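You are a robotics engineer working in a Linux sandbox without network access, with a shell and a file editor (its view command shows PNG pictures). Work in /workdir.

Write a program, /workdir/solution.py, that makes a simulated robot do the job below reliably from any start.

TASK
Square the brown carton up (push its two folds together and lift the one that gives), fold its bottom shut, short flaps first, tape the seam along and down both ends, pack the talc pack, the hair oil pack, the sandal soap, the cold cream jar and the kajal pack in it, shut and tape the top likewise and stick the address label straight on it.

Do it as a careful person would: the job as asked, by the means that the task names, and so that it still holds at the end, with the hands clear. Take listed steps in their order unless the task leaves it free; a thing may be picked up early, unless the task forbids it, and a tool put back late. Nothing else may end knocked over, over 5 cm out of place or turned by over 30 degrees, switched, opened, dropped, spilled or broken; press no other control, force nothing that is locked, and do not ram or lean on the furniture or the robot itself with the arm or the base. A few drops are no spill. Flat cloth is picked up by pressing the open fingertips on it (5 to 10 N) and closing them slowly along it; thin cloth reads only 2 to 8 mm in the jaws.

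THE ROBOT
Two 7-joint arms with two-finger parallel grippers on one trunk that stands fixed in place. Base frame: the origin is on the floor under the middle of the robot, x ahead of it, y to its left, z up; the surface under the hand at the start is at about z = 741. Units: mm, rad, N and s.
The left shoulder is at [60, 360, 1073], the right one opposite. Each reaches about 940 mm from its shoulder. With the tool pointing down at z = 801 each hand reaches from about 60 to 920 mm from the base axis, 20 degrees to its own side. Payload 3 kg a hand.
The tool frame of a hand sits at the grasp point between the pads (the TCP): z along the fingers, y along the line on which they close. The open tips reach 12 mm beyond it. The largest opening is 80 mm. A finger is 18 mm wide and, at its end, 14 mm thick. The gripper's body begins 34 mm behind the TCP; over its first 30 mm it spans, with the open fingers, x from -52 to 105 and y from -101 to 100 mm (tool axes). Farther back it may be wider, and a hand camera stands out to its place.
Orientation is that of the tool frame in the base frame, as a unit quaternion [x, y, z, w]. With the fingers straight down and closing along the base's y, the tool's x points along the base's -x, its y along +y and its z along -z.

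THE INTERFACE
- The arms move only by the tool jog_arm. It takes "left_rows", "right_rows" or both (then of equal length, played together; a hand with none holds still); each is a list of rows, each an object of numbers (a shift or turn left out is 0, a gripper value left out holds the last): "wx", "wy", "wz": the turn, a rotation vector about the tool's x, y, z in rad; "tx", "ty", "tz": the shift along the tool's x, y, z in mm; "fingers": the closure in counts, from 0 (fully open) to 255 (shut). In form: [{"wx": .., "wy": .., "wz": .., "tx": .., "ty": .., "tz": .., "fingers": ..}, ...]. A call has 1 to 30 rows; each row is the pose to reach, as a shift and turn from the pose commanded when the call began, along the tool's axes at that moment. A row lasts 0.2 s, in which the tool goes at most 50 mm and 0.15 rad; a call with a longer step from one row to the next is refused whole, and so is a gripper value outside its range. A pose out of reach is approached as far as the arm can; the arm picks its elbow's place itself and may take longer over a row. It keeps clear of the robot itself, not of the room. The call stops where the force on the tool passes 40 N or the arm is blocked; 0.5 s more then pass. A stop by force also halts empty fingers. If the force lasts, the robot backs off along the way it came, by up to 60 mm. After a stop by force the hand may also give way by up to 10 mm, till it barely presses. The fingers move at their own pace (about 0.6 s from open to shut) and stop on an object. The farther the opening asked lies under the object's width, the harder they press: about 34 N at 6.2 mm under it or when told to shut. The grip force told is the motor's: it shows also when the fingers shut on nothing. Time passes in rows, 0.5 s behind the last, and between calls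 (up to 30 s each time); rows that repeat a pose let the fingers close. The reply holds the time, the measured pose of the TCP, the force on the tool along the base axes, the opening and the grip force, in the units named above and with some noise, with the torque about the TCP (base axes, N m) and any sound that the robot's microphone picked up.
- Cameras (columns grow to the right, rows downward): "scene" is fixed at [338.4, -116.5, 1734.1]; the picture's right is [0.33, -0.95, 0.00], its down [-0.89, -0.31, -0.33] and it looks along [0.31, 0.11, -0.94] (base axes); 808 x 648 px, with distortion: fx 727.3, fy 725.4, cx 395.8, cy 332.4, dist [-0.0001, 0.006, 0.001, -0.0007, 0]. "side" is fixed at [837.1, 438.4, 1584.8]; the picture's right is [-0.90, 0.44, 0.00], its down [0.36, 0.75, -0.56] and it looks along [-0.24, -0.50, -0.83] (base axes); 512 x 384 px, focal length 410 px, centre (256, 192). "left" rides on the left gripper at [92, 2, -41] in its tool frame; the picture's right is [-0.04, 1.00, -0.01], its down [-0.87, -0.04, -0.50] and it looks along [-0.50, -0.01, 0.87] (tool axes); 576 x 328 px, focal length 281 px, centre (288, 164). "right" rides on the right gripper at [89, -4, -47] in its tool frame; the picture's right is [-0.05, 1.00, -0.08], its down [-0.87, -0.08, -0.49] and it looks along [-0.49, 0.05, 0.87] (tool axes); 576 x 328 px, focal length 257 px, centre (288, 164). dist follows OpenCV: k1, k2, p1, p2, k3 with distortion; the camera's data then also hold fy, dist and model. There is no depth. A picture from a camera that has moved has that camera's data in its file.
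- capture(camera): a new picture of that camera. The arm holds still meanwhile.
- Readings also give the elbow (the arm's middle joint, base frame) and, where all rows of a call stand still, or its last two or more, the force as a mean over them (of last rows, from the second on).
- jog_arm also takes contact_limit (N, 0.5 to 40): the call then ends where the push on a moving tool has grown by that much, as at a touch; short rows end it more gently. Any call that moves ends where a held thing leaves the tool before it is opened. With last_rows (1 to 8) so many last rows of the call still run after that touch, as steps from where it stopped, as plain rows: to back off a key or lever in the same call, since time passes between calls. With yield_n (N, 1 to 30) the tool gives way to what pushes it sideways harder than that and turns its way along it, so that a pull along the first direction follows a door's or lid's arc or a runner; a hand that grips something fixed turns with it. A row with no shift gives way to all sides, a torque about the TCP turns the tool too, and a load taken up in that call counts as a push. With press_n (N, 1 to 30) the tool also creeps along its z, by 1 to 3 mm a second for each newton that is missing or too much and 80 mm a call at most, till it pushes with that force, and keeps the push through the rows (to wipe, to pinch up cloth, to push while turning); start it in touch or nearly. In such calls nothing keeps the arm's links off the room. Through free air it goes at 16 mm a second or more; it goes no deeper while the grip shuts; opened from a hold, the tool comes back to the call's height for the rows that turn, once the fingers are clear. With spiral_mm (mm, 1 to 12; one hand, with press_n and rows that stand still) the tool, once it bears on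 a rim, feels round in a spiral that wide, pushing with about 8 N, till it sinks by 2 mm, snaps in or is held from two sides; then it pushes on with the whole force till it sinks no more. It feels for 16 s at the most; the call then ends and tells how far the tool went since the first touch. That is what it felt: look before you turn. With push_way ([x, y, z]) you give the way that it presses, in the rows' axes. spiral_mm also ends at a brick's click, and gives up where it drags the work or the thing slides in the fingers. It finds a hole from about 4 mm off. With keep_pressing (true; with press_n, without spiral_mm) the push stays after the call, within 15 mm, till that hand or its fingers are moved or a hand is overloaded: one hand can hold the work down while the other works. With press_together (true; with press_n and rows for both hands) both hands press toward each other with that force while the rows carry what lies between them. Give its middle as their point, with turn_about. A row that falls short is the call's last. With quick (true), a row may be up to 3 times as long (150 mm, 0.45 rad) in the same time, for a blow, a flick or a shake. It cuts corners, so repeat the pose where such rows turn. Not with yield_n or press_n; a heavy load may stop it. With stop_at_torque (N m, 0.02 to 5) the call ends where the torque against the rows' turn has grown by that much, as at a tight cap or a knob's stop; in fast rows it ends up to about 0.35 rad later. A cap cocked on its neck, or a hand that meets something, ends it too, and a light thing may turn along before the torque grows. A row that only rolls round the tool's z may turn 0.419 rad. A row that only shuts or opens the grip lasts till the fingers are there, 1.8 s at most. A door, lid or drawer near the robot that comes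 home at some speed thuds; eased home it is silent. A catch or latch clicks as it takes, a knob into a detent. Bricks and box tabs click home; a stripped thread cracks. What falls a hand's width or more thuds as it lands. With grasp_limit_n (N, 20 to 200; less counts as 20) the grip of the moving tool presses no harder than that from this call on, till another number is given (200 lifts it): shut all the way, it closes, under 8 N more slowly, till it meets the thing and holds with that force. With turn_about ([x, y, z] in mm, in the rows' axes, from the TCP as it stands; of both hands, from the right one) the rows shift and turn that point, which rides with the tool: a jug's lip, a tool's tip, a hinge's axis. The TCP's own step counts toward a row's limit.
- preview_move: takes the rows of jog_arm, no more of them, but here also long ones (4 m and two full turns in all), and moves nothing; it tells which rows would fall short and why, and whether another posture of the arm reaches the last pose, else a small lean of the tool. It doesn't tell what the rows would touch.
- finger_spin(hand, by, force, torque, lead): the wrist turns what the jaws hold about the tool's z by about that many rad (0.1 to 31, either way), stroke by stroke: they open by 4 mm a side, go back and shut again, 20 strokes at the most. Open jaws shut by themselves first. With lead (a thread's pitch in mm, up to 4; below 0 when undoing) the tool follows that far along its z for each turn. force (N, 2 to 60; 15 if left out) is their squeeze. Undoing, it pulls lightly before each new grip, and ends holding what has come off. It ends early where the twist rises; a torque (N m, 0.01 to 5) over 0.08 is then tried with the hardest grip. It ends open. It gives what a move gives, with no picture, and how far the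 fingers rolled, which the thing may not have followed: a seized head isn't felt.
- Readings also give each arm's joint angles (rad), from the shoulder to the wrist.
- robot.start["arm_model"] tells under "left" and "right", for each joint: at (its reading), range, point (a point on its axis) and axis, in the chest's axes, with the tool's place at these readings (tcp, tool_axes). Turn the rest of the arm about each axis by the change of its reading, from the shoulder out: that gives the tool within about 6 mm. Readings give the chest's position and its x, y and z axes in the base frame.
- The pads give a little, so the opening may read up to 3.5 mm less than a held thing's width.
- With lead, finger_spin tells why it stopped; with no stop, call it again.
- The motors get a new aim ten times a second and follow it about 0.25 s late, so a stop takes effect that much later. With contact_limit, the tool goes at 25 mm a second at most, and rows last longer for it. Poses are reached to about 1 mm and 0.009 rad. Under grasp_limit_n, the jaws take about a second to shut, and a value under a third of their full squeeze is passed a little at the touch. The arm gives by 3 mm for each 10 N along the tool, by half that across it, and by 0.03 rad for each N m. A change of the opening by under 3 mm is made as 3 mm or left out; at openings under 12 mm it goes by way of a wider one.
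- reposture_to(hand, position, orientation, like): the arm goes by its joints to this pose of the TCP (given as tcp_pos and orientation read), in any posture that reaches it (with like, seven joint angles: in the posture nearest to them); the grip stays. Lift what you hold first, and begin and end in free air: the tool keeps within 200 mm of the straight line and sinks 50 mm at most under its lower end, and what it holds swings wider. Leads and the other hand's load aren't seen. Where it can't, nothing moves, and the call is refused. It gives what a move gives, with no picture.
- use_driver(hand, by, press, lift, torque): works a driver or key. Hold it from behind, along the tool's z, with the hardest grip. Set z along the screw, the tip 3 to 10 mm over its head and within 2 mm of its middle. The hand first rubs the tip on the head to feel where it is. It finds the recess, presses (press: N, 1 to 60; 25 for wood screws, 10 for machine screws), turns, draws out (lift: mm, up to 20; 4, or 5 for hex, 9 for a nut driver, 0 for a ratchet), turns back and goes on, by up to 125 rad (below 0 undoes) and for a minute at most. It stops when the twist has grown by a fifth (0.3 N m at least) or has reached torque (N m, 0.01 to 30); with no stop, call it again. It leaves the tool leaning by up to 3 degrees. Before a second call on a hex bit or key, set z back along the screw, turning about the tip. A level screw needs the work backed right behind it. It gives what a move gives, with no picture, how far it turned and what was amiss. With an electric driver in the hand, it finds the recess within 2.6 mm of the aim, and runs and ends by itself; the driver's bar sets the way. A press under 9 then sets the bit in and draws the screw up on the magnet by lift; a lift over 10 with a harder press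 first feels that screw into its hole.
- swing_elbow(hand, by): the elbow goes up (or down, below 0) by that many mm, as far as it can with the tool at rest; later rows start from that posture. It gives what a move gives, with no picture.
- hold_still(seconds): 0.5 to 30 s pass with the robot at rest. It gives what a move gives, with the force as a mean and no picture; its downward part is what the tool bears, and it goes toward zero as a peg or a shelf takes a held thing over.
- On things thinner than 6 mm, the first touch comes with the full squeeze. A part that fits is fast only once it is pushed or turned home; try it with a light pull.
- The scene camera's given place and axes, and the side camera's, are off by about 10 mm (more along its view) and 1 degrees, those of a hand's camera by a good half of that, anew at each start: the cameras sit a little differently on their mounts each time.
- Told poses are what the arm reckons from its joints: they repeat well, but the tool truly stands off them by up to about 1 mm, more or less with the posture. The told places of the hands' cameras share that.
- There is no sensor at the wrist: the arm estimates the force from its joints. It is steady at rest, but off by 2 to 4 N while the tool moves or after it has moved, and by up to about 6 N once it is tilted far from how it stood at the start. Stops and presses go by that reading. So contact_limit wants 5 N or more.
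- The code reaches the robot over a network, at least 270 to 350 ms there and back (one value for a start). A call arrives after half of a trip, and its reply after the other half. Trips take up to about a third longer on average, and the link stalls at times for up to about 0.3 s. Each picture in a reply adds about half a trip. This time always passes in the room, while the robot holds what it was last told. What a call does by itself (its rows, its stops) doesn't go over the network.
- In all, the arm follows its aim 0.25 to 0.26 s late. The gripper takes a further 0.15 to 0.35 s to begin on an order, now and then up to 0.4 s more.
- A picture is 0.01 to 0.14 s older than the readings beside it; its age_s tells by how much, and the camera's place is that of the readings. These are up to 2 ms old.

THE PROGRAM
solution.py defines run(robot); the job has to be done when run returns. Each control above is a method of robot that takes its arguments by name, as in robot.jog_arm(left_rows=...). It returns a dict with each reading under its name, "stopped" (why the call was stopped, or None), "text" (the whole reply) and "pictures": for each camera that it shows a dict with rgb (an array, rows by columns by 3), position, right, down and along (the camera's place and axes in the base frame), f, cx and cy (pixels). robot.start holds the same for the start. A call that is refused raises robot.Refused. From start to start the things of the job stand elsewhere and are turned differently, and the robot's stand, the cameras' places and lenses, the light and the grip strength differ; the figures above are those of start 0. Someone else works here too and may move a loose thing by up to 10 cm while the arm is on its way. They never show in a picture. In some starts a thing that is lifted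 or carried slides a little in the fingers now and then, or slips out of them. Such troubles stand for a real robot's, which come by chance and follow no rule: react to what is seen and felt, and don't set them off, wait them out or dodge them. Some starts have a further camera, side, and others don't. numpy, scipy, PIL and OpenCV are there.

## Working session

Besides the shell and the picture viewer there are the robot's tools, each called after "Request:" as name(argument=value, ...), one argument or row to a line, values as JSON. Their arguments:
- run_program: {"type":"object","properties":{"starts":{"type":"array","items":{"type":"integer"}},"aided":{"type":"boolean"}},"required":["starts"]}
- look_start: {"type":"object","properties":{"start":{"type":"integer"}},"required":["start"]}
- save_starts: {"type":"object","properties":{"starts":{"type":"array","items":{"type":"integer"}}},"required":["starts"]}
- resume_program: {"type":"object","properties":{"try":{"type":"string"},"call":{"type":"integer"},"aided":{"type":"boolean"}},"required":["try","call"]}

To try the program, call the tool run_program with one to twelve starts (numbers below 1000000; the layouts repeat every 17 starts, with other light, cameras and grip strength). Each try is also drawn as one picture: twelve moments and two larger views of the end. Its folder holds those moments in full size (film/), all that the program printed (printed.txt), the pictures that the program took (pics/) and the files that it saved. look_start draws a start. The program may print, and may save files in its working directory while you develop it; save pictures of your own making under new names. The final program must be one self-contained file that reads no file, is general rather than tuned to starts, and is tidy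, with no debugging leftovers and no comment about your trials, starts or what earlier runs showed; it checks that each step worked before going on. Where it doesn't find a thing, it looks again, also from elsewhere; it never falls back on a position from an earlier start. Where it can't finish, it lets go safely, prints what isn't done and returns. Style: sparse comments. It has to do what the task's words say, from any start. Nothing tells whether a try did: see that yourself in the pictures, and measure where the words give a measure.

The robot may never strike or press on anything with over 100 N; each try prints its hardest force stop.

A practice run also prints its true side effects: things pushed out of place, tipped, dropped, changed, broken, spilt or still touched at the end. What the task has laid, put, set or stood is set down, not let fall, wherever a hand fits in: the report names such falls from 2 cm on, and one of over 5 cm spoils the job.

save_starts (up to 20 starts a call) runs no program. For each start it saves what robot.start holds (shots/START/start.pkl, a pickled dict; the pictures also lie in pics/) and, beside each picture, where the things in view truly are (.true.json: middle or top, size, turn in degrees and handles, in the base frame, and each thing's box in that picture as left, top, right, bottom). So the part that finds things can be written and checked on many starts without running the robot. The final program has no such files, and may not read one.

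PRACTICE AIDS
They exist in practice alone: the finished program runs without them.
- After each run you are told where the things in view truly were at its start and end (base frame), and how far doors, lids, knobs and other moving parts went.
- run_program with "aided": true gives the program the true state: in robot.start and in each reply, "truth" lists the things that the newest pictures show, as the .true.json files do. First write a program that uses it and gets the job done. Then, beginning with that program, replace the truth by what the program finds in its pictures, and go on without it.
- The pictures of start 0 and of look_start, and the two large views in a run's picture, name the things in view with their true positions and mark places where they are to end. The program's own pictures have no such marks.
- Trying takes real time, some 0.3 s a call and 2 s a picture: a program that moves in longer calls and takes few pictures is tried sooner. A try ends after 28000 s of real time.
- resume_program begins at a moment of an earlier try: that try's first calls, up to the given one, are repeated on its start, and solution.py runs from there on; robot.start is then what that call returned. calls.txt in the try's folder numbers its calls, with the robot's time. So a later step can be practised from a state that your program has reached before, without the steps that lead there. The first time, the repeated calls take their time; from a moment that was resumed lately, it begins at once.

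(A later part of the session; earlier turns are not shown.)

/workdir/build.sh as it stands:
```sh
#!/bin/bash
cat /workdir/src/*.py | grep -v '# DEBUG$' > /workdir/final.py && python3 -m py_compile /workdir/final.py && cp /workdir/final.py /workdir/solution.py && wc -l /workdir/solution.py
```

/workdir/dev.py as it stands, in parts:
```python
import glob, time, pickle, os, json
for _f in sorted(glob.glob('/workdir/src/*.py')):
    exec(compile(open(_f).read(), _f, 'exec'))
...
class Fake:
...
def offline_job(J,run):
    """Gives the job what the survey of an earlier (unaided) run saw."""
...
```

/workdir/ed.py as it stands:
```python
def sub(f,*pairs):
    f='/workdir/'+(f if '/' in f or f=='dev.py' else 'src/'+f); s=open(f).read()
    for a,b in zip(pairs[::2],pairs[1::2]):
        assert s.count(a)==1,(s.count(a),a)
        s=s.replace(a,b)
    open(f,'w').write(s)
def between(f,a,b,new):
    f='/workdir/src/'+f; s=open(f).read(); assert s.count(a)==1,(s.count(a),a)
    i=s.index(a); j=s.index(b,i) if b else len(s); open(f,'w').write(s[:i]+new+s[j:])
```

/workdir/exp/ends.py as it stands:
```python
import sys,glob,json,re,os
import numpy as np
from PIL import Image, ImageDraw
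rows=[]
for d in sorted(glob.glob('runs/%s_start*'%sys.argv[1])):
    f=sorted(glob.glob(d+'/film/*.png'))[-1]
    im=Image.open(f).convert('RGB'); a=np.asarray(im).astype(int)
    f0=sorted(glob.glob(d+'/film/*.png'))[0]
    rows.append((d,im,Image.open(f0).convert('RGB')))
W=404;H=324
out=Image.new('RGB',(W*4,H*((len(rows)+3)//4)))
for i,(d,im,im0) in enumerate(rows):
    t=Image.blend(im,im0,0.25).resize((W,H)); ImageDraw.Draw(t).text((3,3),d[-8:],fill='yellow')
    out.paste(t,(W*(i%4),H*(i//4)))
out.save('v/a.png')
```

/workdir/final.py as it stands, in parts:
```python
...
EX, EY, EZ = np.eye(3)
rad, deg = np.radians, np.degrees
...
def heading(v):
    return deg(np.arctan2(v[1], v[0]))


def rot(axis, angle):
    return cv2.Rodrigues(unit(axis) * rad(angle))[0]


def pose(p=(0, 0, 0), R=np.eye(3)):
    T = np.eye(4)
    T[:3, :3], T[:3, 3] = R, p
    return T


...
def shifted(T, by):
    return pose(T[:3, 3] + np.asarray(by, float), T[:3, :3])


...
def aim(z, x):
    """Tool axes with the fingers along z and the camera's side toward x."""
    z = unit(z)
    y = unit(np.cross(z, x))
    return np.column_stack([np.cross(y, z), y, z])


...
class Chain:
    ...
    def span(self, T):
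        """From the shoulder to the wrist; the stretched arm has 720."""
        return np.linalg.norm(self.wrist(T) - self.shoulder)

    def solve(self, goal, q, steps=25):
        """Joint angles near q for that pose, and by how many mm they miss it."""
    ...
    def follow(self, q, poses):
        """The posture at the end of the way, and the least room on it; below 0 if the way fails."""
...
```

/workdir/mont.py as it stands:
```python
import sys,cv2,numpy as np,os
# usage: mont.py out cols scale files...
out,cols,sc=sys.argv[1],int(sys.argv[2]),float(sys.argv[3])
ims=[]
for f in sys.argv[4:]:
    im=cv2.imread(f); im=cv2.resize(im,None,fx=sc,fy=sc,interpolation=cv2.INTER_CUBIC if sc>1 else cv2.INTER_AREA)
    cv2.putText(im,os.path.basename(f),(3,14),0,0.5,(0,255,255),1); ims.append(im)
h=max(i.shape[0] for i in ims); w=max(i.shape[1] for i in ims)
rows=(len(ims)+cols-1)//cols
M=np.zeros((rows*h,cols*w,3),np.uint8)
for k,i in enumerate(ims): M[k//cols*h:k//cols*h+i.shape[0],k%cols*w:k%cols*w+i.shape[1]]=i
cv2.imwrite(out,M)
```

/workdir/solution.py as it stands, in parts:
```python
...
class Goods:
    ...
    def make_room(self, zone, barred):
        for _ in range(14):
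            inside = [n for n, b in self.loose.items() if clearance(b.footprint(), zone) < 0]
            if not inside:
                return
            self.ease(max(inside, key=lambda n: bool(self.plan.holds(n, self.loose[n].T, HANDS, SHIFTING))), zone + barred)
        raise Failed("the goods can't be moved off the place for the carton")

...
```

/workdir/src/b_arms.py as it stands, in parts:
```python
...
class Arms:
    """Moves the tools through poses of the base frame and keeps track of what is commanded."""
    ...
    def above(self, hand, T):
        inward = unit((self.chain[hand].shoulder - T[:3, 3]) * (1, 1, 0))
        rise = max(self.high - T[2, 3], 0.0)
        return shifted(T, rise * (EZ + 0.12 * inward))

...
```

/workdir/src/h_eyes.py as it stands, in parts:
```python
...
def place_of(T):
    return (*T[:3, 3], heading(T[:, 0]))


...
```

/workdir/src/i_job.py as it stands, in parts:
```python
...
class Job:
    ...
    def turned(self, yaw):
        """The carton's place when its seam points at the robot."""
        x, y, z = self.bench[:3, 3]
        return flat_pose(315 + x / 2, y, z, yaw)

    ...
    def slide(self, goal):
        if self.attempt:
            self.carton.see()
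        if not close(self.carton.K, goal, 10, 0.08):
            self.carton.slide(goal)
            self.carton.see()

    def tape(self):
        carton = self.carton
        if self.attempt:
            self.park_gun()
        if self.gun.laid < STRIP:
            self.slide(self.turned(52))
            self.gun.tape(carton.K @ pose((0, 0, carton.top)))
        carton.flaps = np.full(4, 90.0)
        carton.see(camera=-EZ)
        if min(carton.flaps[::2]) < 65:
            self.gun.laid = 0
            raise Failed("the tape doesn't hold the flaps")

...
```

```bash
cd /workdir && cat > exp/astr.py <<'EOF'
import sys; sys.path.insert(0,'/workdir')
from dev import *
J=Job(Fake(523)); offline_job(J,'/workdir/runs/119_start523'); print(place_of(J.turned(52)))
for S in (523,0):
  A=Arms(Fake(S)); C=A.chain['left']; A.high=J.arms.high
  for dx,dy,yaw in ((0,0,52),(5,0,52),(8,-4,52),(8,-4,49),(8,-4,55),(12,-8,52),(18,-8,52)):
    K=shifted(J.turned(yaw),(dx,dy,100))
    astride = K @ pose((0, 60, 0), rot(EX, 48) @ aim(-EY, -EZ)) @ pose((-9, 0, -12))
    beside = K @ pose((64, 22, 0), rot(EZ, -90) @ rot(EX, 48) @ aim(-EY, -EZ) @ rot(EX, -20)) @ pose((-9, 14, -12))
    way=[A.above('left',astride),astride,beside]
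    toward = rad(heading(way[0][:3, 3] - 200 * way[0][:3, 2] - C.shoulder)); rs=[]
    for seed in [np.array([toward + swing, 0.5, -swing, 1.7, q5, 0.9, q7]) for swing in (0.0, 0.7) for q5 in (-1.3, 0.0, 1.3) for q7 in (-2.4, 0.8)]:
        q,m=C.solve(way[0],seed,50)
        rs.append(f'{C.follow(q,way)[1]:.2f}' if m<1 else '-')
    print(S,dx,dy,yaw,astride[:3,3],round(C.span(beside)),*rs)
EOF
python3 exp/astr.py
```

```text
   gun 4806 q0.88 / 1498 q0.36
(np.float64(650.0), np.float64(-280.0), np.float64(732.6567095496227), np.float64(52.0))
523 0 0 52 [ 601.7 -242.2  847.6] 700 0.07 0.04 0.08 0.00 - - 0.13 0.07 0.14 0.06 0.15 -
523 5 0 52 [ 606.7 -242.2  847.6] 704 0.07 0.03 0.08 0.00 - - 0.13 0.07 0.14 0.06 0.15 -
523 8 -4 52 [ 609.7 -246.2  847.6] 709 0.07 0.02 0.08 0.00 - - 0.13 0.07 0.13 0.05 0.15 -
523 8 -4 49 [ 611.7 -243.8  847.6] 718 0.05 0.04 0.05 -1.69 - - 0.05 0.05 0.05 0.05 0.05 -
523 8 -4 55 [ 607.8 -248.8  847.6] 700 0.07 0.03 0.07 0.00 - - 0.13 0.07 0.13 0.06 0.16 -
523 12 -8 52 [ 613.7 -250.2  847.6] 714 0.12 0.05 0.14 0.00 - - 0.15 0.13 0.15 0.11 0.16 -
523 18 -8 52 [ 619.7 -250.2  847.6] 719 0.00 0.00 0.00 -2.65 - - 0.00 0.00 0.00 0.00 0.00 -
0 0 0 52 [ 601.7 -242.2  847.6] 700 0.07 0.04 0.08 0.00 - - 0.13 0.07 0.14 0.06 0.15 -
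0 5 0 52 [ 606.7 -242.2  847.6] 704 0.07 0.03 0.08 0.00 - - 0.13 0.08 0.14 0.06 0.15 -
0 8 -4 52 [ 609.7 -246.2  847.6] 709 0.07 0.02 0.08 0.00 - - 0.13 0.07 0.13 0.05 0.15 -
0 8 -4 49 [ 611.7 -243.8  847.6] 718 0.05 0.04 0.05 -1.74 - - 0.05 0.05 0.05 0.05 0.05 -
0 8 -4 55 [ 607.8 -248.8  847.6] 700 0.07 0.03 0.07 0.00 - - 0.13 0.07 0.13 0.06 0.16 -
0 12 -8 52 [ 613.7 -250.2  847.6] 714 0.12 0.05 0.14 0.00 - - 0.15 0.13 0.15 0.11 0.16 -
0 18 -8 52 [ 619.7 -250.2  847.6] 719 0.00 0.00 0.00 -2.71 - - 0.00 0.00 0.00 0.00 0.00 -
```

```bash
cd /workdir && python3 - <<'EOF'
from ed import *
sub('src/i_job.py','self.slide(self.turned(52))','self.slide(shifted(self.turned(52), max(-265 - self.bench[1, 3], 0) * EY))')
sub('src/g_goods.py','for _ in range(14):','for _ in range(20):')
EOF
./build.sh; wc -l solution.py; python3 exp/ends.py 119
```

```text
1862 /workdir/solution.py
1862 solution.py
```

View /workdir/v/a.png

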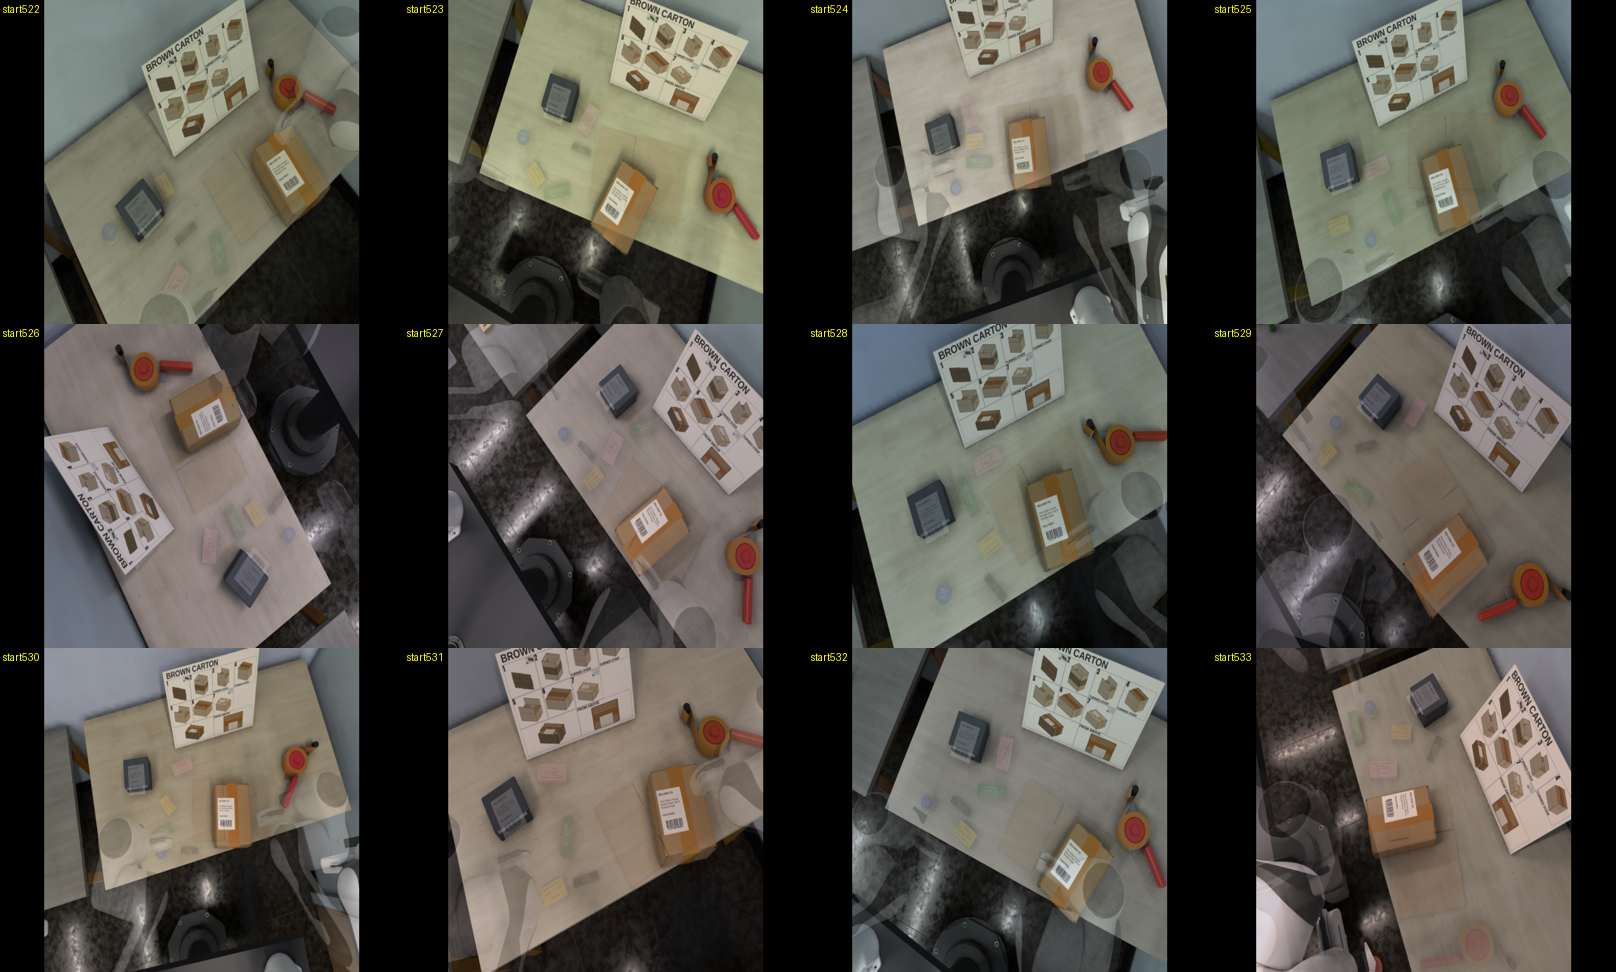

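```bash
cd /workdir && python3 mont.py v/b.png 3 1 $(ls runs/119_start530/pics/*.png | tail -9 | head -6)
```

```text
(no output)
```

View /workdir/v/b.png

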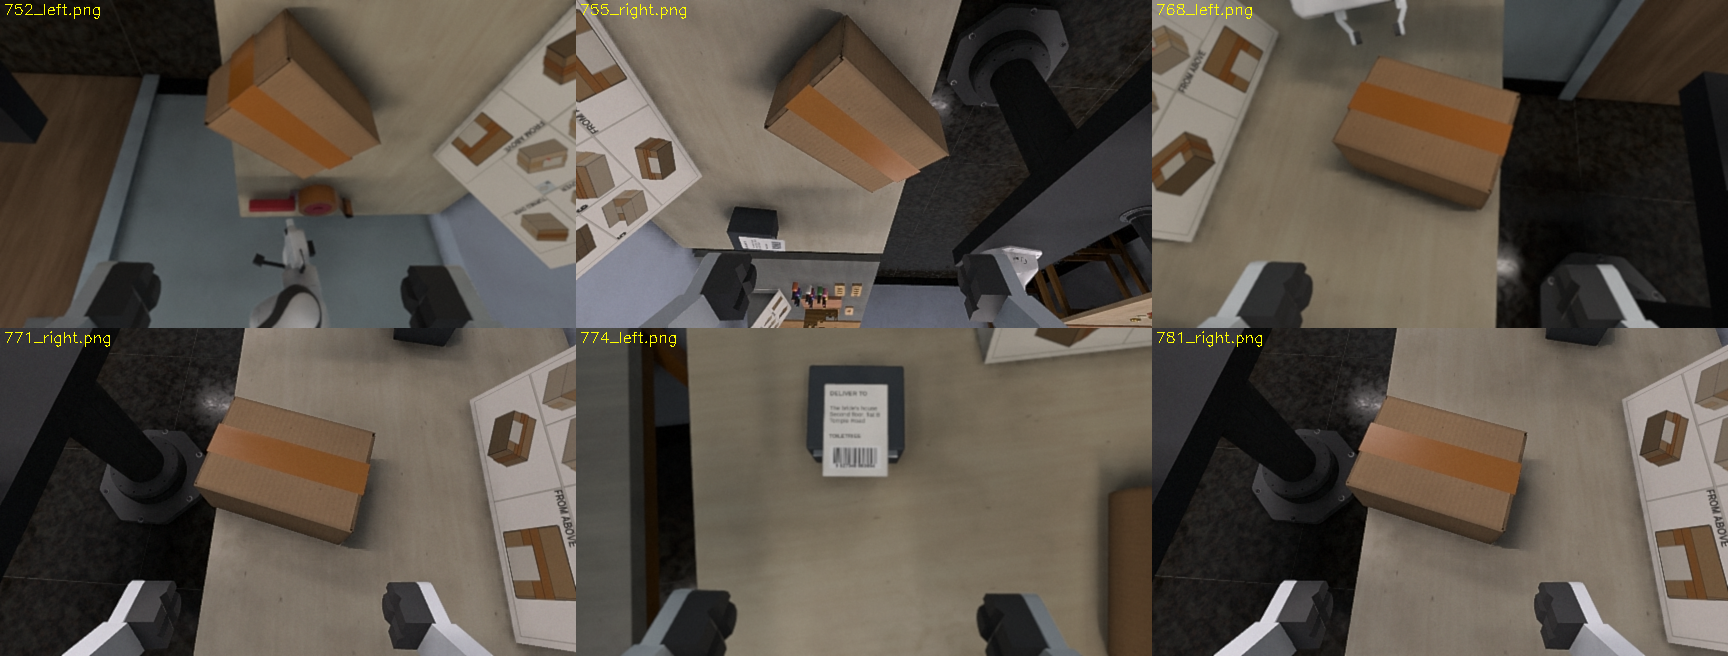

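```bash
cd /workdir && cp solution.py v/final_120.py && python3 -c "import solution" && grep -c DEBUG solution.py
```

```text
0
```

Request:
run_program(
  starts=[534,535,536,537,538,539,540,541,542,543,544,545],
)

```text
start 534: the program ran to its end; ended at 1577 s after 671 calls; force stops 0; side effects: none; picture: runs/122_start534/film.png
truly, at the start (base frame, mm): brown carton middle [765.0, -148.0, 737.0], turned -85.0 degrees; talc pack middle [827.0, 97.0, 750.0], turned -69.0 degrees; brown carton inside top [723.0, -152.0, 813.0], turned -85.0 degrees; hair oil pack middle [616.0, 118.0, 753.0], turned -37.0 degrees; sandal soap middle [632.0, 276.0, 748.0], turned -76.0 degrees; cold cream jar middle [728.0, 206.0, 753.0], turned 129.0 degrees; kajal pack middle [648.0, 29.0, 745.0], turned 6.0 degrees; address label middle [844.0, 243.0, 810.0], turned -75.0 degrees; brown carton back bottom flap middle [692.0, -305.0, 746.0], turned to 0.0 degrees (shut 90.0, open 0.0); brown carton front bottom flap middle [679.0, -155.0, 737.0], turned to 0.0 degrees (shut 90.0, open 0.0); brown carton left bottom flap middle [680.0, -120.0, 743.0], turned to 0.0 degrees (shut 90.0, open 0.0); brown carton back wall middle [778.0, -298.0, 746.0], turned to 178.0 degrees (shut 90.0, open 0.0); brown carton left wall middle [762.0, -113.0, 743.0], turned to 2.0 degrees (shut 90.0, open 0.0); label feeder middle [869.0, 250.0, 772.0], turned -75.0 degrees; brown carton back top flap middle [864.0, -290.0, 746.0], turned to 0.0 degrees (shut 90.0, open 0.0); brown carton front top flap middle [851.0, -141.0, 737.0], turned to 0.0 degrees (shut 90.0, open 0.0)
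truly, at the end (base frame, mm): brown carton middle [663.0, -164.0, 785.0], turned -9.0 degrees; talc pack middle [723.0, -248.0, 757.0], turned 80.0 degrees; brown carton inside top [651.0, -240.0, 743.0], turned -9.0 degrees; hair oil pack middle [585.0, -219.0, 760.0], turned 78.0 degrees; sandal soap middle [646.0, -230.0, 752.0], turned -100.0 degrees; cold cream jar middle [644.0, -226.0, 783.0], turned 167.0 degrees; kajal pack middle [710.0, -247.0, 782.0], turned 79.0 degrees; address label middle [655.0, -207.0, 835.0], turned -99.0 degrees; brown carton back top flap middle [645.0, -279.0, 833.0], turned to 90.2 degrees (shut 90.0, open 0.0); brown carton left top flap middle [578.0, -229.0, 829.0], turned to 89.9 degrees (shut 90.0, open 0.0); brown carton back wall middle [639.0, -316.0, 785.0], turned to 90.2 degrees (shut 90.0, open 0.0); brown carton left wall middle [541.0, -223.0, 785.0], turned to 89.8 degrees (shut 90.0, open 0.0)
truly, parts that move: brown carton back bottom flap turns from 90 (shut) to 0 (open) degrees: 0 at the start, 0 to 90.3 on the way, 90 at the end; brown carton front bottom flap turns from 90 (shut) to 0 (open) degrees: 0 at the start, 0 to 90.3 on the way, 90 at the end; brown carton left bottom flap turns from 90 (shut) to 0 (open) degrees: 0 at the start, 0 to 100.6 on the way, 89.7 at the end; brown carton back wall turns from 90 (shut) to 0 (open) degrees: 178 at the start, 48.1 to 178 on the way, 90.2 at the end; brown carton left wall turns from 90 (shut) to 0 (open) degrees: 2 at the start, 2 to 131.9 on the way, 89.8 at the end; brown carton back top flap turns from 90 (shut) to 0 (open) degrees: 0 at the start, -43 to 90.3 on the way, 90.2 at the end; brown carton front top flap turns from 90 (shut) to 0 (open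) degrees: 0 at the start, -34.5 to 90.3 on the way, 90.2 at the end; brown carton left top flap turns from 90 (shut) to 0 (open) degrees: 0 at the start, -33.8 to 100 on the way, 89.9 at the end
The parcel is packed, taped and labelled.

start 535: the program ran to its end; ended at 1557 s after 692 calls; force stops 0; side effects: none; picture: runs/122_start535/film.png
truly, at the start (base frame, mm): brown carton middle [700.0, -268.0, 750.0], turned -95.0 degrees; talc pack middle [660.0, 11.0, 762.0], turned -129.0 degrees; brown carton inside top [658.0, -264.0, 827.0], turned -95.0 degrees; hair oil pack middle [567.0, -2.0, 765.0], turned 84.0 degrees; sandal soap middle [558.0, 145.0, 761.0], turned -151.0 degrees; cold cream jar middle [703.0, 192.0, 767.0], turned -105.0 degrees; kajal pack middle [803.0, -15.0, 758.0], turned 118.0 degrees; address label middle [795.0, 130.0, 823.0], turned -86.0 degrees; brown carton front bottom flap middle [614.0, -260.0, 750.0], turned to 0.0 degrees (shut 90.0, open 0.0); brown carton back bottom flap middle [601.0, -409.0, 759.0], turned to 0.0 degrees (shut 90.0, open 0.0); brown carton left bottom flap middle [621.0, -225.0, 756.0], turned to 0.0 degrees (shut 90.0, open 0.0); brown carton back wall middle [687.0, -417.0, 759.0], turned to 178.0 degrees (shut 90.0, open 0.0); brown carton left wall middle [703.0, -233.0, 756.0], turned to 2.0 degrees (shut 90.0, open 0.0); brown carton right bottom flap middle [601.0, -445.0, 753.0], turned to -0.0 degrees (shut 90.0, open 0.0); brown carton right wall middle [683.0, -452.0, 753.0], turned to 2.0 degrees (shut 90.0, open 0.0); brown carton left top flap middle [785.0, -240.0, 756.0], turned to 0.0 degrees (shut 90.0, open 0.0)
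truly, at the end (base frame, mm): brown carton middle [655.0, -163.0, 798.0], turned -9.0 degrees; talc pack middle [714.0, -249.0, 770.0], turned -100.0 degrees; brown carton inside top [643.0, -239.0, 756.0], turned -9.0 degrees; hair oil pack middle [576.0, -221.0, 772.0], turned 78.0 degrees; sandal soap middle [640.0, -229.0, 765.0], turned -100.0 degrees; cold cream jar middle [637.0, -226.0, 796.0], turned -47.0 degrees; kajal pack middle [701.0, -243.0, 793.0], turned -100.0 degrees; address label middle [651.0, -207.0, 848.0], turned -99.0 degrees; brown carton back top flap middle [638.0, -277.0, 846.0], turned to 90.2 degrees (shut 90.0, open 0.0); brown carton left top flap middle [571.0, -228.0, 842.0], turned to 89.9 degrees (shut 90.0, open 0.0); brown carton back wall middle [632.0, -315.0, 798.0], turned to 90.2 degrees (shut 90.0, open 0.0); brown carton left wall middle [533.0, -222.0, 798.0], turned to 89.8 degrees (shut 90.0, open 0.0)
truly, parts that move: brown carton front bottom flap turns from 90 (shut) to 0 (open) degrees: 0 at the start, 0 to 90.3 on the way, 90 at the end; brown carton back bottom flap turns from 90 (shut) to 0 (open) degrees: 0 at the start, 0 to 90.3 on the way, 90 at the end; brown carton left bottom flap turns from 90 (shut) to 0 (open) degrees: 0 at the start, 0 to 101.4 on the way, 89.7 at the end; brown carton back wall turns from 90 (shut) to 0 (open) degrees: 178 at the start, 48.2 to 178 on the way, 90.2 at the end; brown carton left wall turns from 90 (shut) to 0 (open) degrees: 2 at the start, 2 to 131.8 on the way, 89.8 at the end; brown carton right bottom flap turns from 90 (shut) to 0 (open) degrees: -0 at the start, -0 to 103.7 on the way, 89.7 at the end; brown carton right wall turns from 90 (shut) to 0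 (open) degrees: 2 at the start, 2 to 131.8 on the way, 89.8 at the end; brown carton left top flap turns from 90 (shut) to 0 (open) degrees: 0 at the start, -34.3 to 102.7 on the way, 89.9 at the end
The parcel is packed, taped and labelled.

start 536: the program ran to its end; ended at 1608 s after 720 calls; force stops 0; side effects: none; picture: runs/122_start536/film.png
truly, at the start (base frame, mm): brown carton middle [776.0, -249.0, 747.0], turned -113.0 degrees; talc pack middle [752.0, 20.0, 760.0], turned 51.0 degrees; brown carton inside top [737.0, -232.0, 824.0], turned -113.0 degrees; hair oil pack middle [631.0, 12.0, 763.0], turned 12.0 degrees; sandal soap middle [868.0, -15.0, 758.0], turned -178.0 degrees; cold cream jar middle [755.0, -89.0, 763.0], turned 119.0 degrees; kajal pack middle [729.0, 224.0, 755.0], turned 92.0 degrees; address label middle [868.0, 95.0, 820.0], turned -69.0 degrees; brown carton back bottom flap middle [638.0, -354.0, 756.0], turned to 0.0 degrees (shut 90.0, open 0.0); brown carton right bottom flap middle [628.0, -388.0, 750.0], turned to -0.0 degrees (shut 90.0, open 0.0); brown carton front bottom flap middle [696.0, -215.0, 747.0], turned to 0.0 degrees (shut 90.0, open 0.0); brown carton left bottom flap middle [713.0, -184.0, 754.0], turned to 0.0 degrees (shut 90.0, open 0.0); brown carton back wall middle [718.0, -387.0, 756.0], turned to 178.0 degrees (shut 90.0, open 0.0); brown carton right wall middle [704.0, -420.0, 750.0], turned to 2.0 degrees (shut 90.0, open 0.0); label feeder middle [892.0, 104.0, 783.0], turned -69.0 degrees; brown carton left wall middle [789.0, -216.0, 754.0], turned to 2.0 degrees (shut 90.0, open 0.0)
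truly, at the end (base frame, mm): brown carton middle [655.0, -163.0, 795.0], turned -9.0 degrees; talc pack middle [714.0, -249.0, 767.0], turned 78.0 degrees; brown carton inside top [643.0, -239.0, 753.0], turned -9.0 degrees; hair oil pack middle [576.0, -214.0, 770.0], turned 78.0 degrees; sandal soap middle [641.0, -230.0, 762.0], turned -100.0 degrees; cold cream jar middle [639.0, -225.0, 793.0], turned 157.0 degrees; kajal pack middle [704.0, -245.0, 791.0], turned 78.0 degrees; address label middle [649.0, -205.0, 845.0], turned -99.0 degrees; brown carton back top flap middle [638.0, -277.0, 843.0], turned to 90.2 degrees (shut 90.0, open 0.0); brown carton left top flap middle [571.0, -228.0, 840.0], turned to 89.9 degrees (shut 90.0, open 0.0); brown carton back wall middle [632.0, -315.0, 795.0], turned to 90.1 degrees (shut 90.0, open 0.0); brown carton left wall middle [533.0, -222.0, 795.0], turned to 89.9 degrees (shut 90.0, open 0.0)
truly, parts that move: brown carton back bottom flap turns from 90 (shut) to 0 (open) degrees: 0 at the start, 0 to 90.3 on the way, 90 at the end; brown carton right bottom flap turns from 90 (shut) to 0 (open) degrees: -0 at the start, -0 to 102.3 on the way, 89.7 at the end; brown carton front bottom flap turns from 90 (shut) to 0 (open) degrees: 0 at the start, 0 to 90.3 on the way, 90 at the end; brown carton left bottom flap turns from 90 (shut) to 0 (open) degrees: 0 at the start, 0 to 100.5 on the way, 89.7 at the end; brown carton back wall turns from 90 (shut) to 0 (open) degrees: 178 at the start, 47.4 to 178 on the way, 90.1 at the end; brown carton right wall turns from 90 (shut) to 0 (open) degrees: 2 at the start, 2 to 132.6 on the way, 89.9 at the end; brown carton left wall turns from 90 (shut) to 0 (open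) degrees: 2 at the start, 2 to 98.6 on the way, 89.9 at the end; brown carton left top flap turns from 90 (shut) to 0 (open) degrees: 0 at the start, -33.5 to 102.3 on the way, 89.9 at the end
The parcel is packed, taped and labelled.

start 537: the program ran to its end; ended at 1547 s after 705 calls; force stops 0; side effects: none; picture: runs/122_start537/film.png
truly, at the start (base frame, mm): brown carton middle [721.0, -199.0, 744.0], turned -64.0 degrees; talc pack middle [601.0, 55.0, 757.0], turned 178.0 degrees; brown carton inside top [683.0, -218.0, 820.0], turned -64.0 degrees; hair oil pack middle [744.0, 24.0, 760.0], turned -99.0 degrees; sandal soap middle [639.0, -43.0, 755.0], turned -102.0 degrees; cold cream jar middle [717.0, 139.0, 759.0], turned -98.0 degrees; kajal pack middle [878.0, 26.0, 752.0], turned -158.0 degrees; address label middle [817.0, 159.0, 817.0], turned -75.0 degrees; brown carton left bottom flap middle [631.0, -203.0, 750.0], turned to 0.0 degrees (shut 90.0, open 0.0); brown carton front bottom flap middle [643.0, -237.0, 744.0], turned to 0.0 degrees (shut 90.0, open 0.0); brown carton back bottom flap middle [707.0, -372.0, 753.0], turned to 0.0 degrees (shut 90.0, open 0.0); brown carton left wall middle [706.0, -168.0, 750.0], turned to 2.0 degrees (shut 90.0, open 0.0); brown carton back wall middle [785.0, -335.0, 753.0], turned to 178.0 degrees (shut 90.0, open 0.0); brown carton left top flap middle [780.0, -132.0, 750.0], turned to 0.0 degrees (shut 90.0, open 0.0); brown carton front top flap middle [799.0, -162.0, 744.0], turned to 0.0 degrees (shut 90.0, open 0.0); label feeder middle [842.0, 166.0, 779.0], turned -75.0 degrees
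truly, at the end (base frame, mm): brown carton middle [654.0, -163.0, 792.0], turned -8.0 degrees; talc pack middle [693.0, -245.0, 764.0], turned -100.0 degrees; brown carton inside top [643.0, -239.0, 750.0], turned -8.0 degrees; hair oil pack middle [598.0, -220.0, 767.0], turned -101.0 degrees; sandal soap middle [653.0, -233.0, 770.0], turned 80.0 degrees; cold cream jar middle [625.0, -226.0, 808.0], turned -39.0 degrees; kajal pack middle [697.0, -245.0, 789.0], turned -100.0 degrees; address label middle [649.0, -206.0, 842.0], turned -98.0 degrees; brown carton back top flap middle [639.0, -278.0, 840.0], turned to 90.2 degrees (shut 90.0, open 0.0); brown carton left top flap middle [571.0, -228.0, 836.0], turned to 89.9 degrees (shut 90.0, open 0.0); brown carton back wall middle [634.0, -316.0, 792.0], turned to 90.9 degrees (shut 90.0, open 0.0); brown carton left wall middle [533.0, -223.0, 792.0], turned to 89.1 degrees (shut 90.0, open 0.0); green nail polish middle [667.0, 723.0, 780.0], turned -75.0 degrees
truly, parts that move: brown carton left bottom flap turns from 90 (shut) to 0 (open) degrees: 0 at the start, 0 to 100.9 on the way, 89.7 at the end; brown carton front bottom flap turns from 90 (shut) to 0 (open) degrees: 0 at the start, 0 to 90.3 on the way, 90 at the end; brown carton back bottom flap turns from 90 (shut) to 0 (open) degrees: 0 at the start, 0 to 90.3 on the way, 90 at the end; brown carton left wall turns from 90 (shut) to 0 (open) degrees: 2 at the start, 2 to 132.2 on the way, 89.1 at the end; brown carton back wall turns from 90 (shut) to 0 (open) degrees: 178 at the start, 47.8 to 178 on the way, 90.9 at the end; brown carton left top flap turns from 90 (shut) to 0 (open) degrees: 0 at the start, -38.9 to 101.3 on the way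, 89.9 at the end; brown carton front top flap turns from 90 (shut) to 0 (open) degrees: 0 at the start, -35.2 to 90.3 on the way, 90.2 at the end; brown carton right bottom flap turns from 90 (shut) to 0 (open) degrees: -0 at the start, -0 to 102.3 on the way, 89.7 at the end
The parcel is packed, taped and labelled.

start 538: the program ran to its end; ended at 1654 s after 721 calls; force stops 0; side effects: none; picture: runs/122_start538/film.png
truly, at the start (base frame, mm): brown carton middle [766.0, -186.0, 735.0], turned -102.0 degrees; talc pack middle [652.0, 193.0, 749.0], turned -105.0 degrees; brown carton inside top [724.0, -178.0, 812.0], turned -102.0 degrees; hair oil pack middle [638.0, 47.0, 752.0], turned -121.0 degrees; sandal soap middle [746.0, 90.0, 748.0], turned -70.0 degrees; cold cream jar middle [760.0, 238.0, 751.0], turned 52.0 degrees; kajal pack middle [826.0, 2.0, 744.0], turned -104.0 degrees; address label middle [865.0, 155.0, 809.0], turned -71.0 degrees; brown carton back bottom flap middle [650.0, -315.0, 745.0], turned to 0.0 degrees (shut 90.0, open 0.0); brown carton front bottom flap middle [681.0, -169.0, 735.0], turned to 0.0 degrees (shut 90.0, open 0.0); brown carton left bottom flap middle [692.0, -135.0, 742.0], turned to 0.0 degrees (shut 90.0, open 0.0); brown carton back wall middle [735.0, -333.0, 745.0], turned to 178.0 degrees (shut 90.0, open 0.0); label feeder middle [890.0, 163.0, 771.0], turned -71.0 degrees; brown carton left wall middle [773.0, -152.0, 742.0], turned to 2.0 degrees (shut 90.0, open 0.0)
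truly, at the end (base frame, mm): brown carton middle [657.0, -164.0, 784.0], turned -8.0 degrees; talc pack middle [716.0, -247.0, 757.0], turned -100.0 degrees; brown carton inside top [646.0, -239.0, 742.0], turned -8.0 degrees; hair oil pack middle [575.0, -216.0, 760.0], turned -100.0 degrees; sandal soap middle [641.0, -229.0, 751.0], turned -99.0 degrees; cold cream jar middle [640.0, -227.0, 783.0], turned 110.0 degrees; kajal pack middle [704.0, -245.0, 782.0], turned 80.0 degrees; address label middle [649.0, -208.0, 834.0], turned -98.0 degrees; brown carton back top flap middle [640.0, -278.0, 832.0], turned to 90.1 degrees (shut 90.0, open 0.0); brown carton left top flap middle [573.0, -229.0, 828.0], turned to 89.9 degrees (shut 90.0, open 0.0); brown carton back wall middle [635.0, -316.0, 784.0], turned to 90.2 degrees (shut 90.0, open 0.0); brown carton left wall middle [535.0, -224.0, 784.0], turned to 89.8 degrees (shut 90.0, open 0.0); red tape gun middle [703.0, -614.0, 763.0], turned -56.0 degrees
truly, parts that move: brown carton back bottom flap turns from 90 (shut) to 0 (open) degrees: 0 at the start, 0 to 90.3 on the way, 90 at the end; brown carton front bottom flap turns from 90 (shut) to 0 (open) degrees: 0 at the start, 0 to 90.3 on the way, 90 at the end; brown carton left bottom flap turns from 90 (shut) to 0 (open) degrees: 0 at the start, 0 to 102 on the way, 89.7 at the end; brown carton back wall turns from 90 (shut) to 0 (open) degrees: 178 at the start, 47.8 to 178 on the way, 90.2 at the end; brown carton left wall turns from 90 (shut) to 0 (open) degrees: 2 at the start, 2 to 132.2 on the way, 89.8 at the end; brown carton left top flap turns from 90 (shut) to 0 (open) degrees: 0 at the start, -34.2 to 101.9 on the way, 89.9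 at the end; brown carton front top flap turns from 90 (shut) to 0 (open) degrees: 0 at the start, -34.9 to 90.3 on the way, 90.2 at the end; brown carton back top flap turns from 90 (shut) to 0 (open) degrees: 0 at the start, -44.1 to 90.3 on the way, 90.1 at the end
The parcel is packed, taped and labelled.

start 539: the program ran to its end; ended at 1625 s after 720 calls; force stops 0; side effects: none; picture: runs/122_start539/film.png
truly, at the start (base frame, mm): brown carton middle [722.0, -106.0, 745.0], turned -95.0 degrees; talc pack middle [668.0, 250.0, 758.0], turned -72.0 degrees; brown carton inside top [680.0, -102.0, 822.0], turned -95.0 degrees; hair oil pack middle [639.0, 86.0, 761.0], turned 152.0 degrees; sandal soap middle [910.0, 117.0, 757.0], turned 172.0 degrees; cold cream jar middle [918.0, 342.0, 761.0], turned -66.0 degrees; kajal pack middle [754.0, 139.0, 753.0], turned 89.0 degrees; address label middle [867.0, 223.0, 819.0], turned -87.0 degrees; brown carton back bottom flap middle [623.0, -248.0, 755.0], turned to 0.0 degrees (shut 90.0, open 0.0); brown carton back wall middle [709.0, -255.0, 755.0], turned to 178.0 degrees (shut 90.0, open 0.0); brown carton front bottom flap middle [636.0, -98.0, 745.0], turned to 0.0 degrees (shut 90.0, open 0.0); brown carton left bottom flap middle [643.0, -64.0, 752.0], turned to 0.0 degrees (shut 90.0, open 0.0); brown carton back top flap middle [795.0, -263.0, 755.0], turned to 0.0 degrees (shut 90.0, open 0.0); brown carton left wall middle [726.0, -71.0, 752.0], turned to 2.0 degrees (shut 90.0, open 0.0); brown carton front top flap middle [808.0, -114.0, 745.0], turned to 0.0 degrees (shut 90.0, open 0.0); brown carton left top flap middle [808.0, -79.0, 752.0], turned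 to 0.0 degrees (shut 90.0, open 0.0)
truly, at the end (base frame, mm): brown carton middle [656.0, -163.0, 794.0], turned -9.0 degrees; talc pack middle [713.0, -245.0, 765.0], turned -101.0 degrees; brown carton inside top [644.0, -239.0, 752.0], turned -9.0 degrees; hair oil pack middle [575.0, -213.0, 768.0], turned -102.0 degrees; sandal soap middle [640.0, -226.0, 760.0], turned -100.0 degrees; cold cream jar middle [639.0, -220.0, 790.0], turned -67.0 degrees; kajal pack middle [703.0, -242.0, 789.0], turned 80.0 degrees; address label middle [650.0, -209.0, 844.0], turned -99.0 degrees; brown carton back top flap middle [638.0, -277.0, 842.0], turned to 90.2 degrees (shut 90.0, open 0.0); brown carton left top flap middle [571.0, -228.0, 838.0], turned to 89.9 degrees (shut 90.0, open 0.0); brown carton back wall middle [633.0, -315.0, 794.0], turned to 90.2 degrees (shut 90.0, open 0.0); brown carton left wall middle [534.0, -222.0, 794.0], turned to 89.8 degrees (shut 90.0, open 0.0)
truly, parts that move: brown carton back bottom flap turns from 90 (shut) to 0 (open) degrees: 0 at the start, 0 to 90.3 on the way, 90 at the end; brown carton back wall turns from 90 (shut) to 0 (open) degrees: 178 at the start, 47.7 to 178 on the way, 90.2 at the end; brown carton front bottom flap turns from 90 (shut) to 0 (open) degrees: 0 at the start, 0 to 90.3 on the way, 90 at the end; brown carton left bottom flap turns from 90 (shut) to 0 (open) degrees: 0 at the start, 0 to 98.9 on the way, 89.7 at the end; brown carton back top flap turns from 90 (shut) to 0 (open) degrees: 0 at the start, -44.2 to 90.3 on the way, 90.2 at the end; brown carton left wall turns from 90 (shut) to 0 (open) degrees: 2 at the start, 2 to 132.3 on the way, 89.8 at the end; brown carton front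 top flap turns from 90 (shut) to 0 (open) degrees: 0 at the start, -34.9 to 90.3 on the way, 90.2 at the end; brown carton left top flap turns from 90 (shut) to 0 (open) degrees: 0 at the start, -33.6 to 101.4 on the way, 89.9 at the end
The parcel is packed, taped and labelled.

start 540: the program ran to its end; ended at 1543 s after 679 calls; force stops 0; side effects: none; picture: runs/122_start540/film.png
truly, at the start (base frame, mm): brown carton middle [754.0, -189.0, 735.0], turned -78.0 degrees; talc pack middle [846.0, -1.0, 747.0], turned -8.0 degrees; brown carton inside top [713.0, -197.0, 811.0], turned -78.0 degrees; hair oil pack middle [584.0, 14.0, 750.0], turned 125.0 degrees; sandal soap middle [597.0, 115.0, 746.0], turned 62.0 degrees; cold cream jar middle [683.0, 210.0, 751.0], turned -65.0 degrees; kajal pack middle [746.0, -17.0, 742.0], turned -84.0 degrees; address label middle [827.0, 122.0, 808.0], turned -84.0 degrees; brown carton back bottom flap middle [701.0, -353.0, 744.0], turned to 0.0 degrees (shut 90.0, open 0.0); brown carton right bottom flap middle [712.0, -387.0, 737.0], turned to -0.0 degrees (shut 90.0, open 0.0); brown carton front bottom flap middle [670.0, -207.0, 735.0], turned to 0.0 degrees (shut 90.0, open 0.0); brown carton left bottom flap middle [666.0, -171.0, 741.0], turned to 0.0 degrees (shut 90.0, open 0.0); brown carton back wall middle [785.0, -335.0, 744.0], turned to 178.0 degrees (shut 90.0, open 0.0); brown carton right wall middle [792.0, -370.0, 737.0], turned to 2.0 degrees (shut 90.0, open 0.0); brown carton left wall middle [747.0, -154.0, 741.0], turned to 2.0 degrees (shut 90.0, open 0.0); brown carton back top flap middle [870.0, -318.0, 744.0], turned to 0.0 degrees (shut 90.0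, open 0.0)
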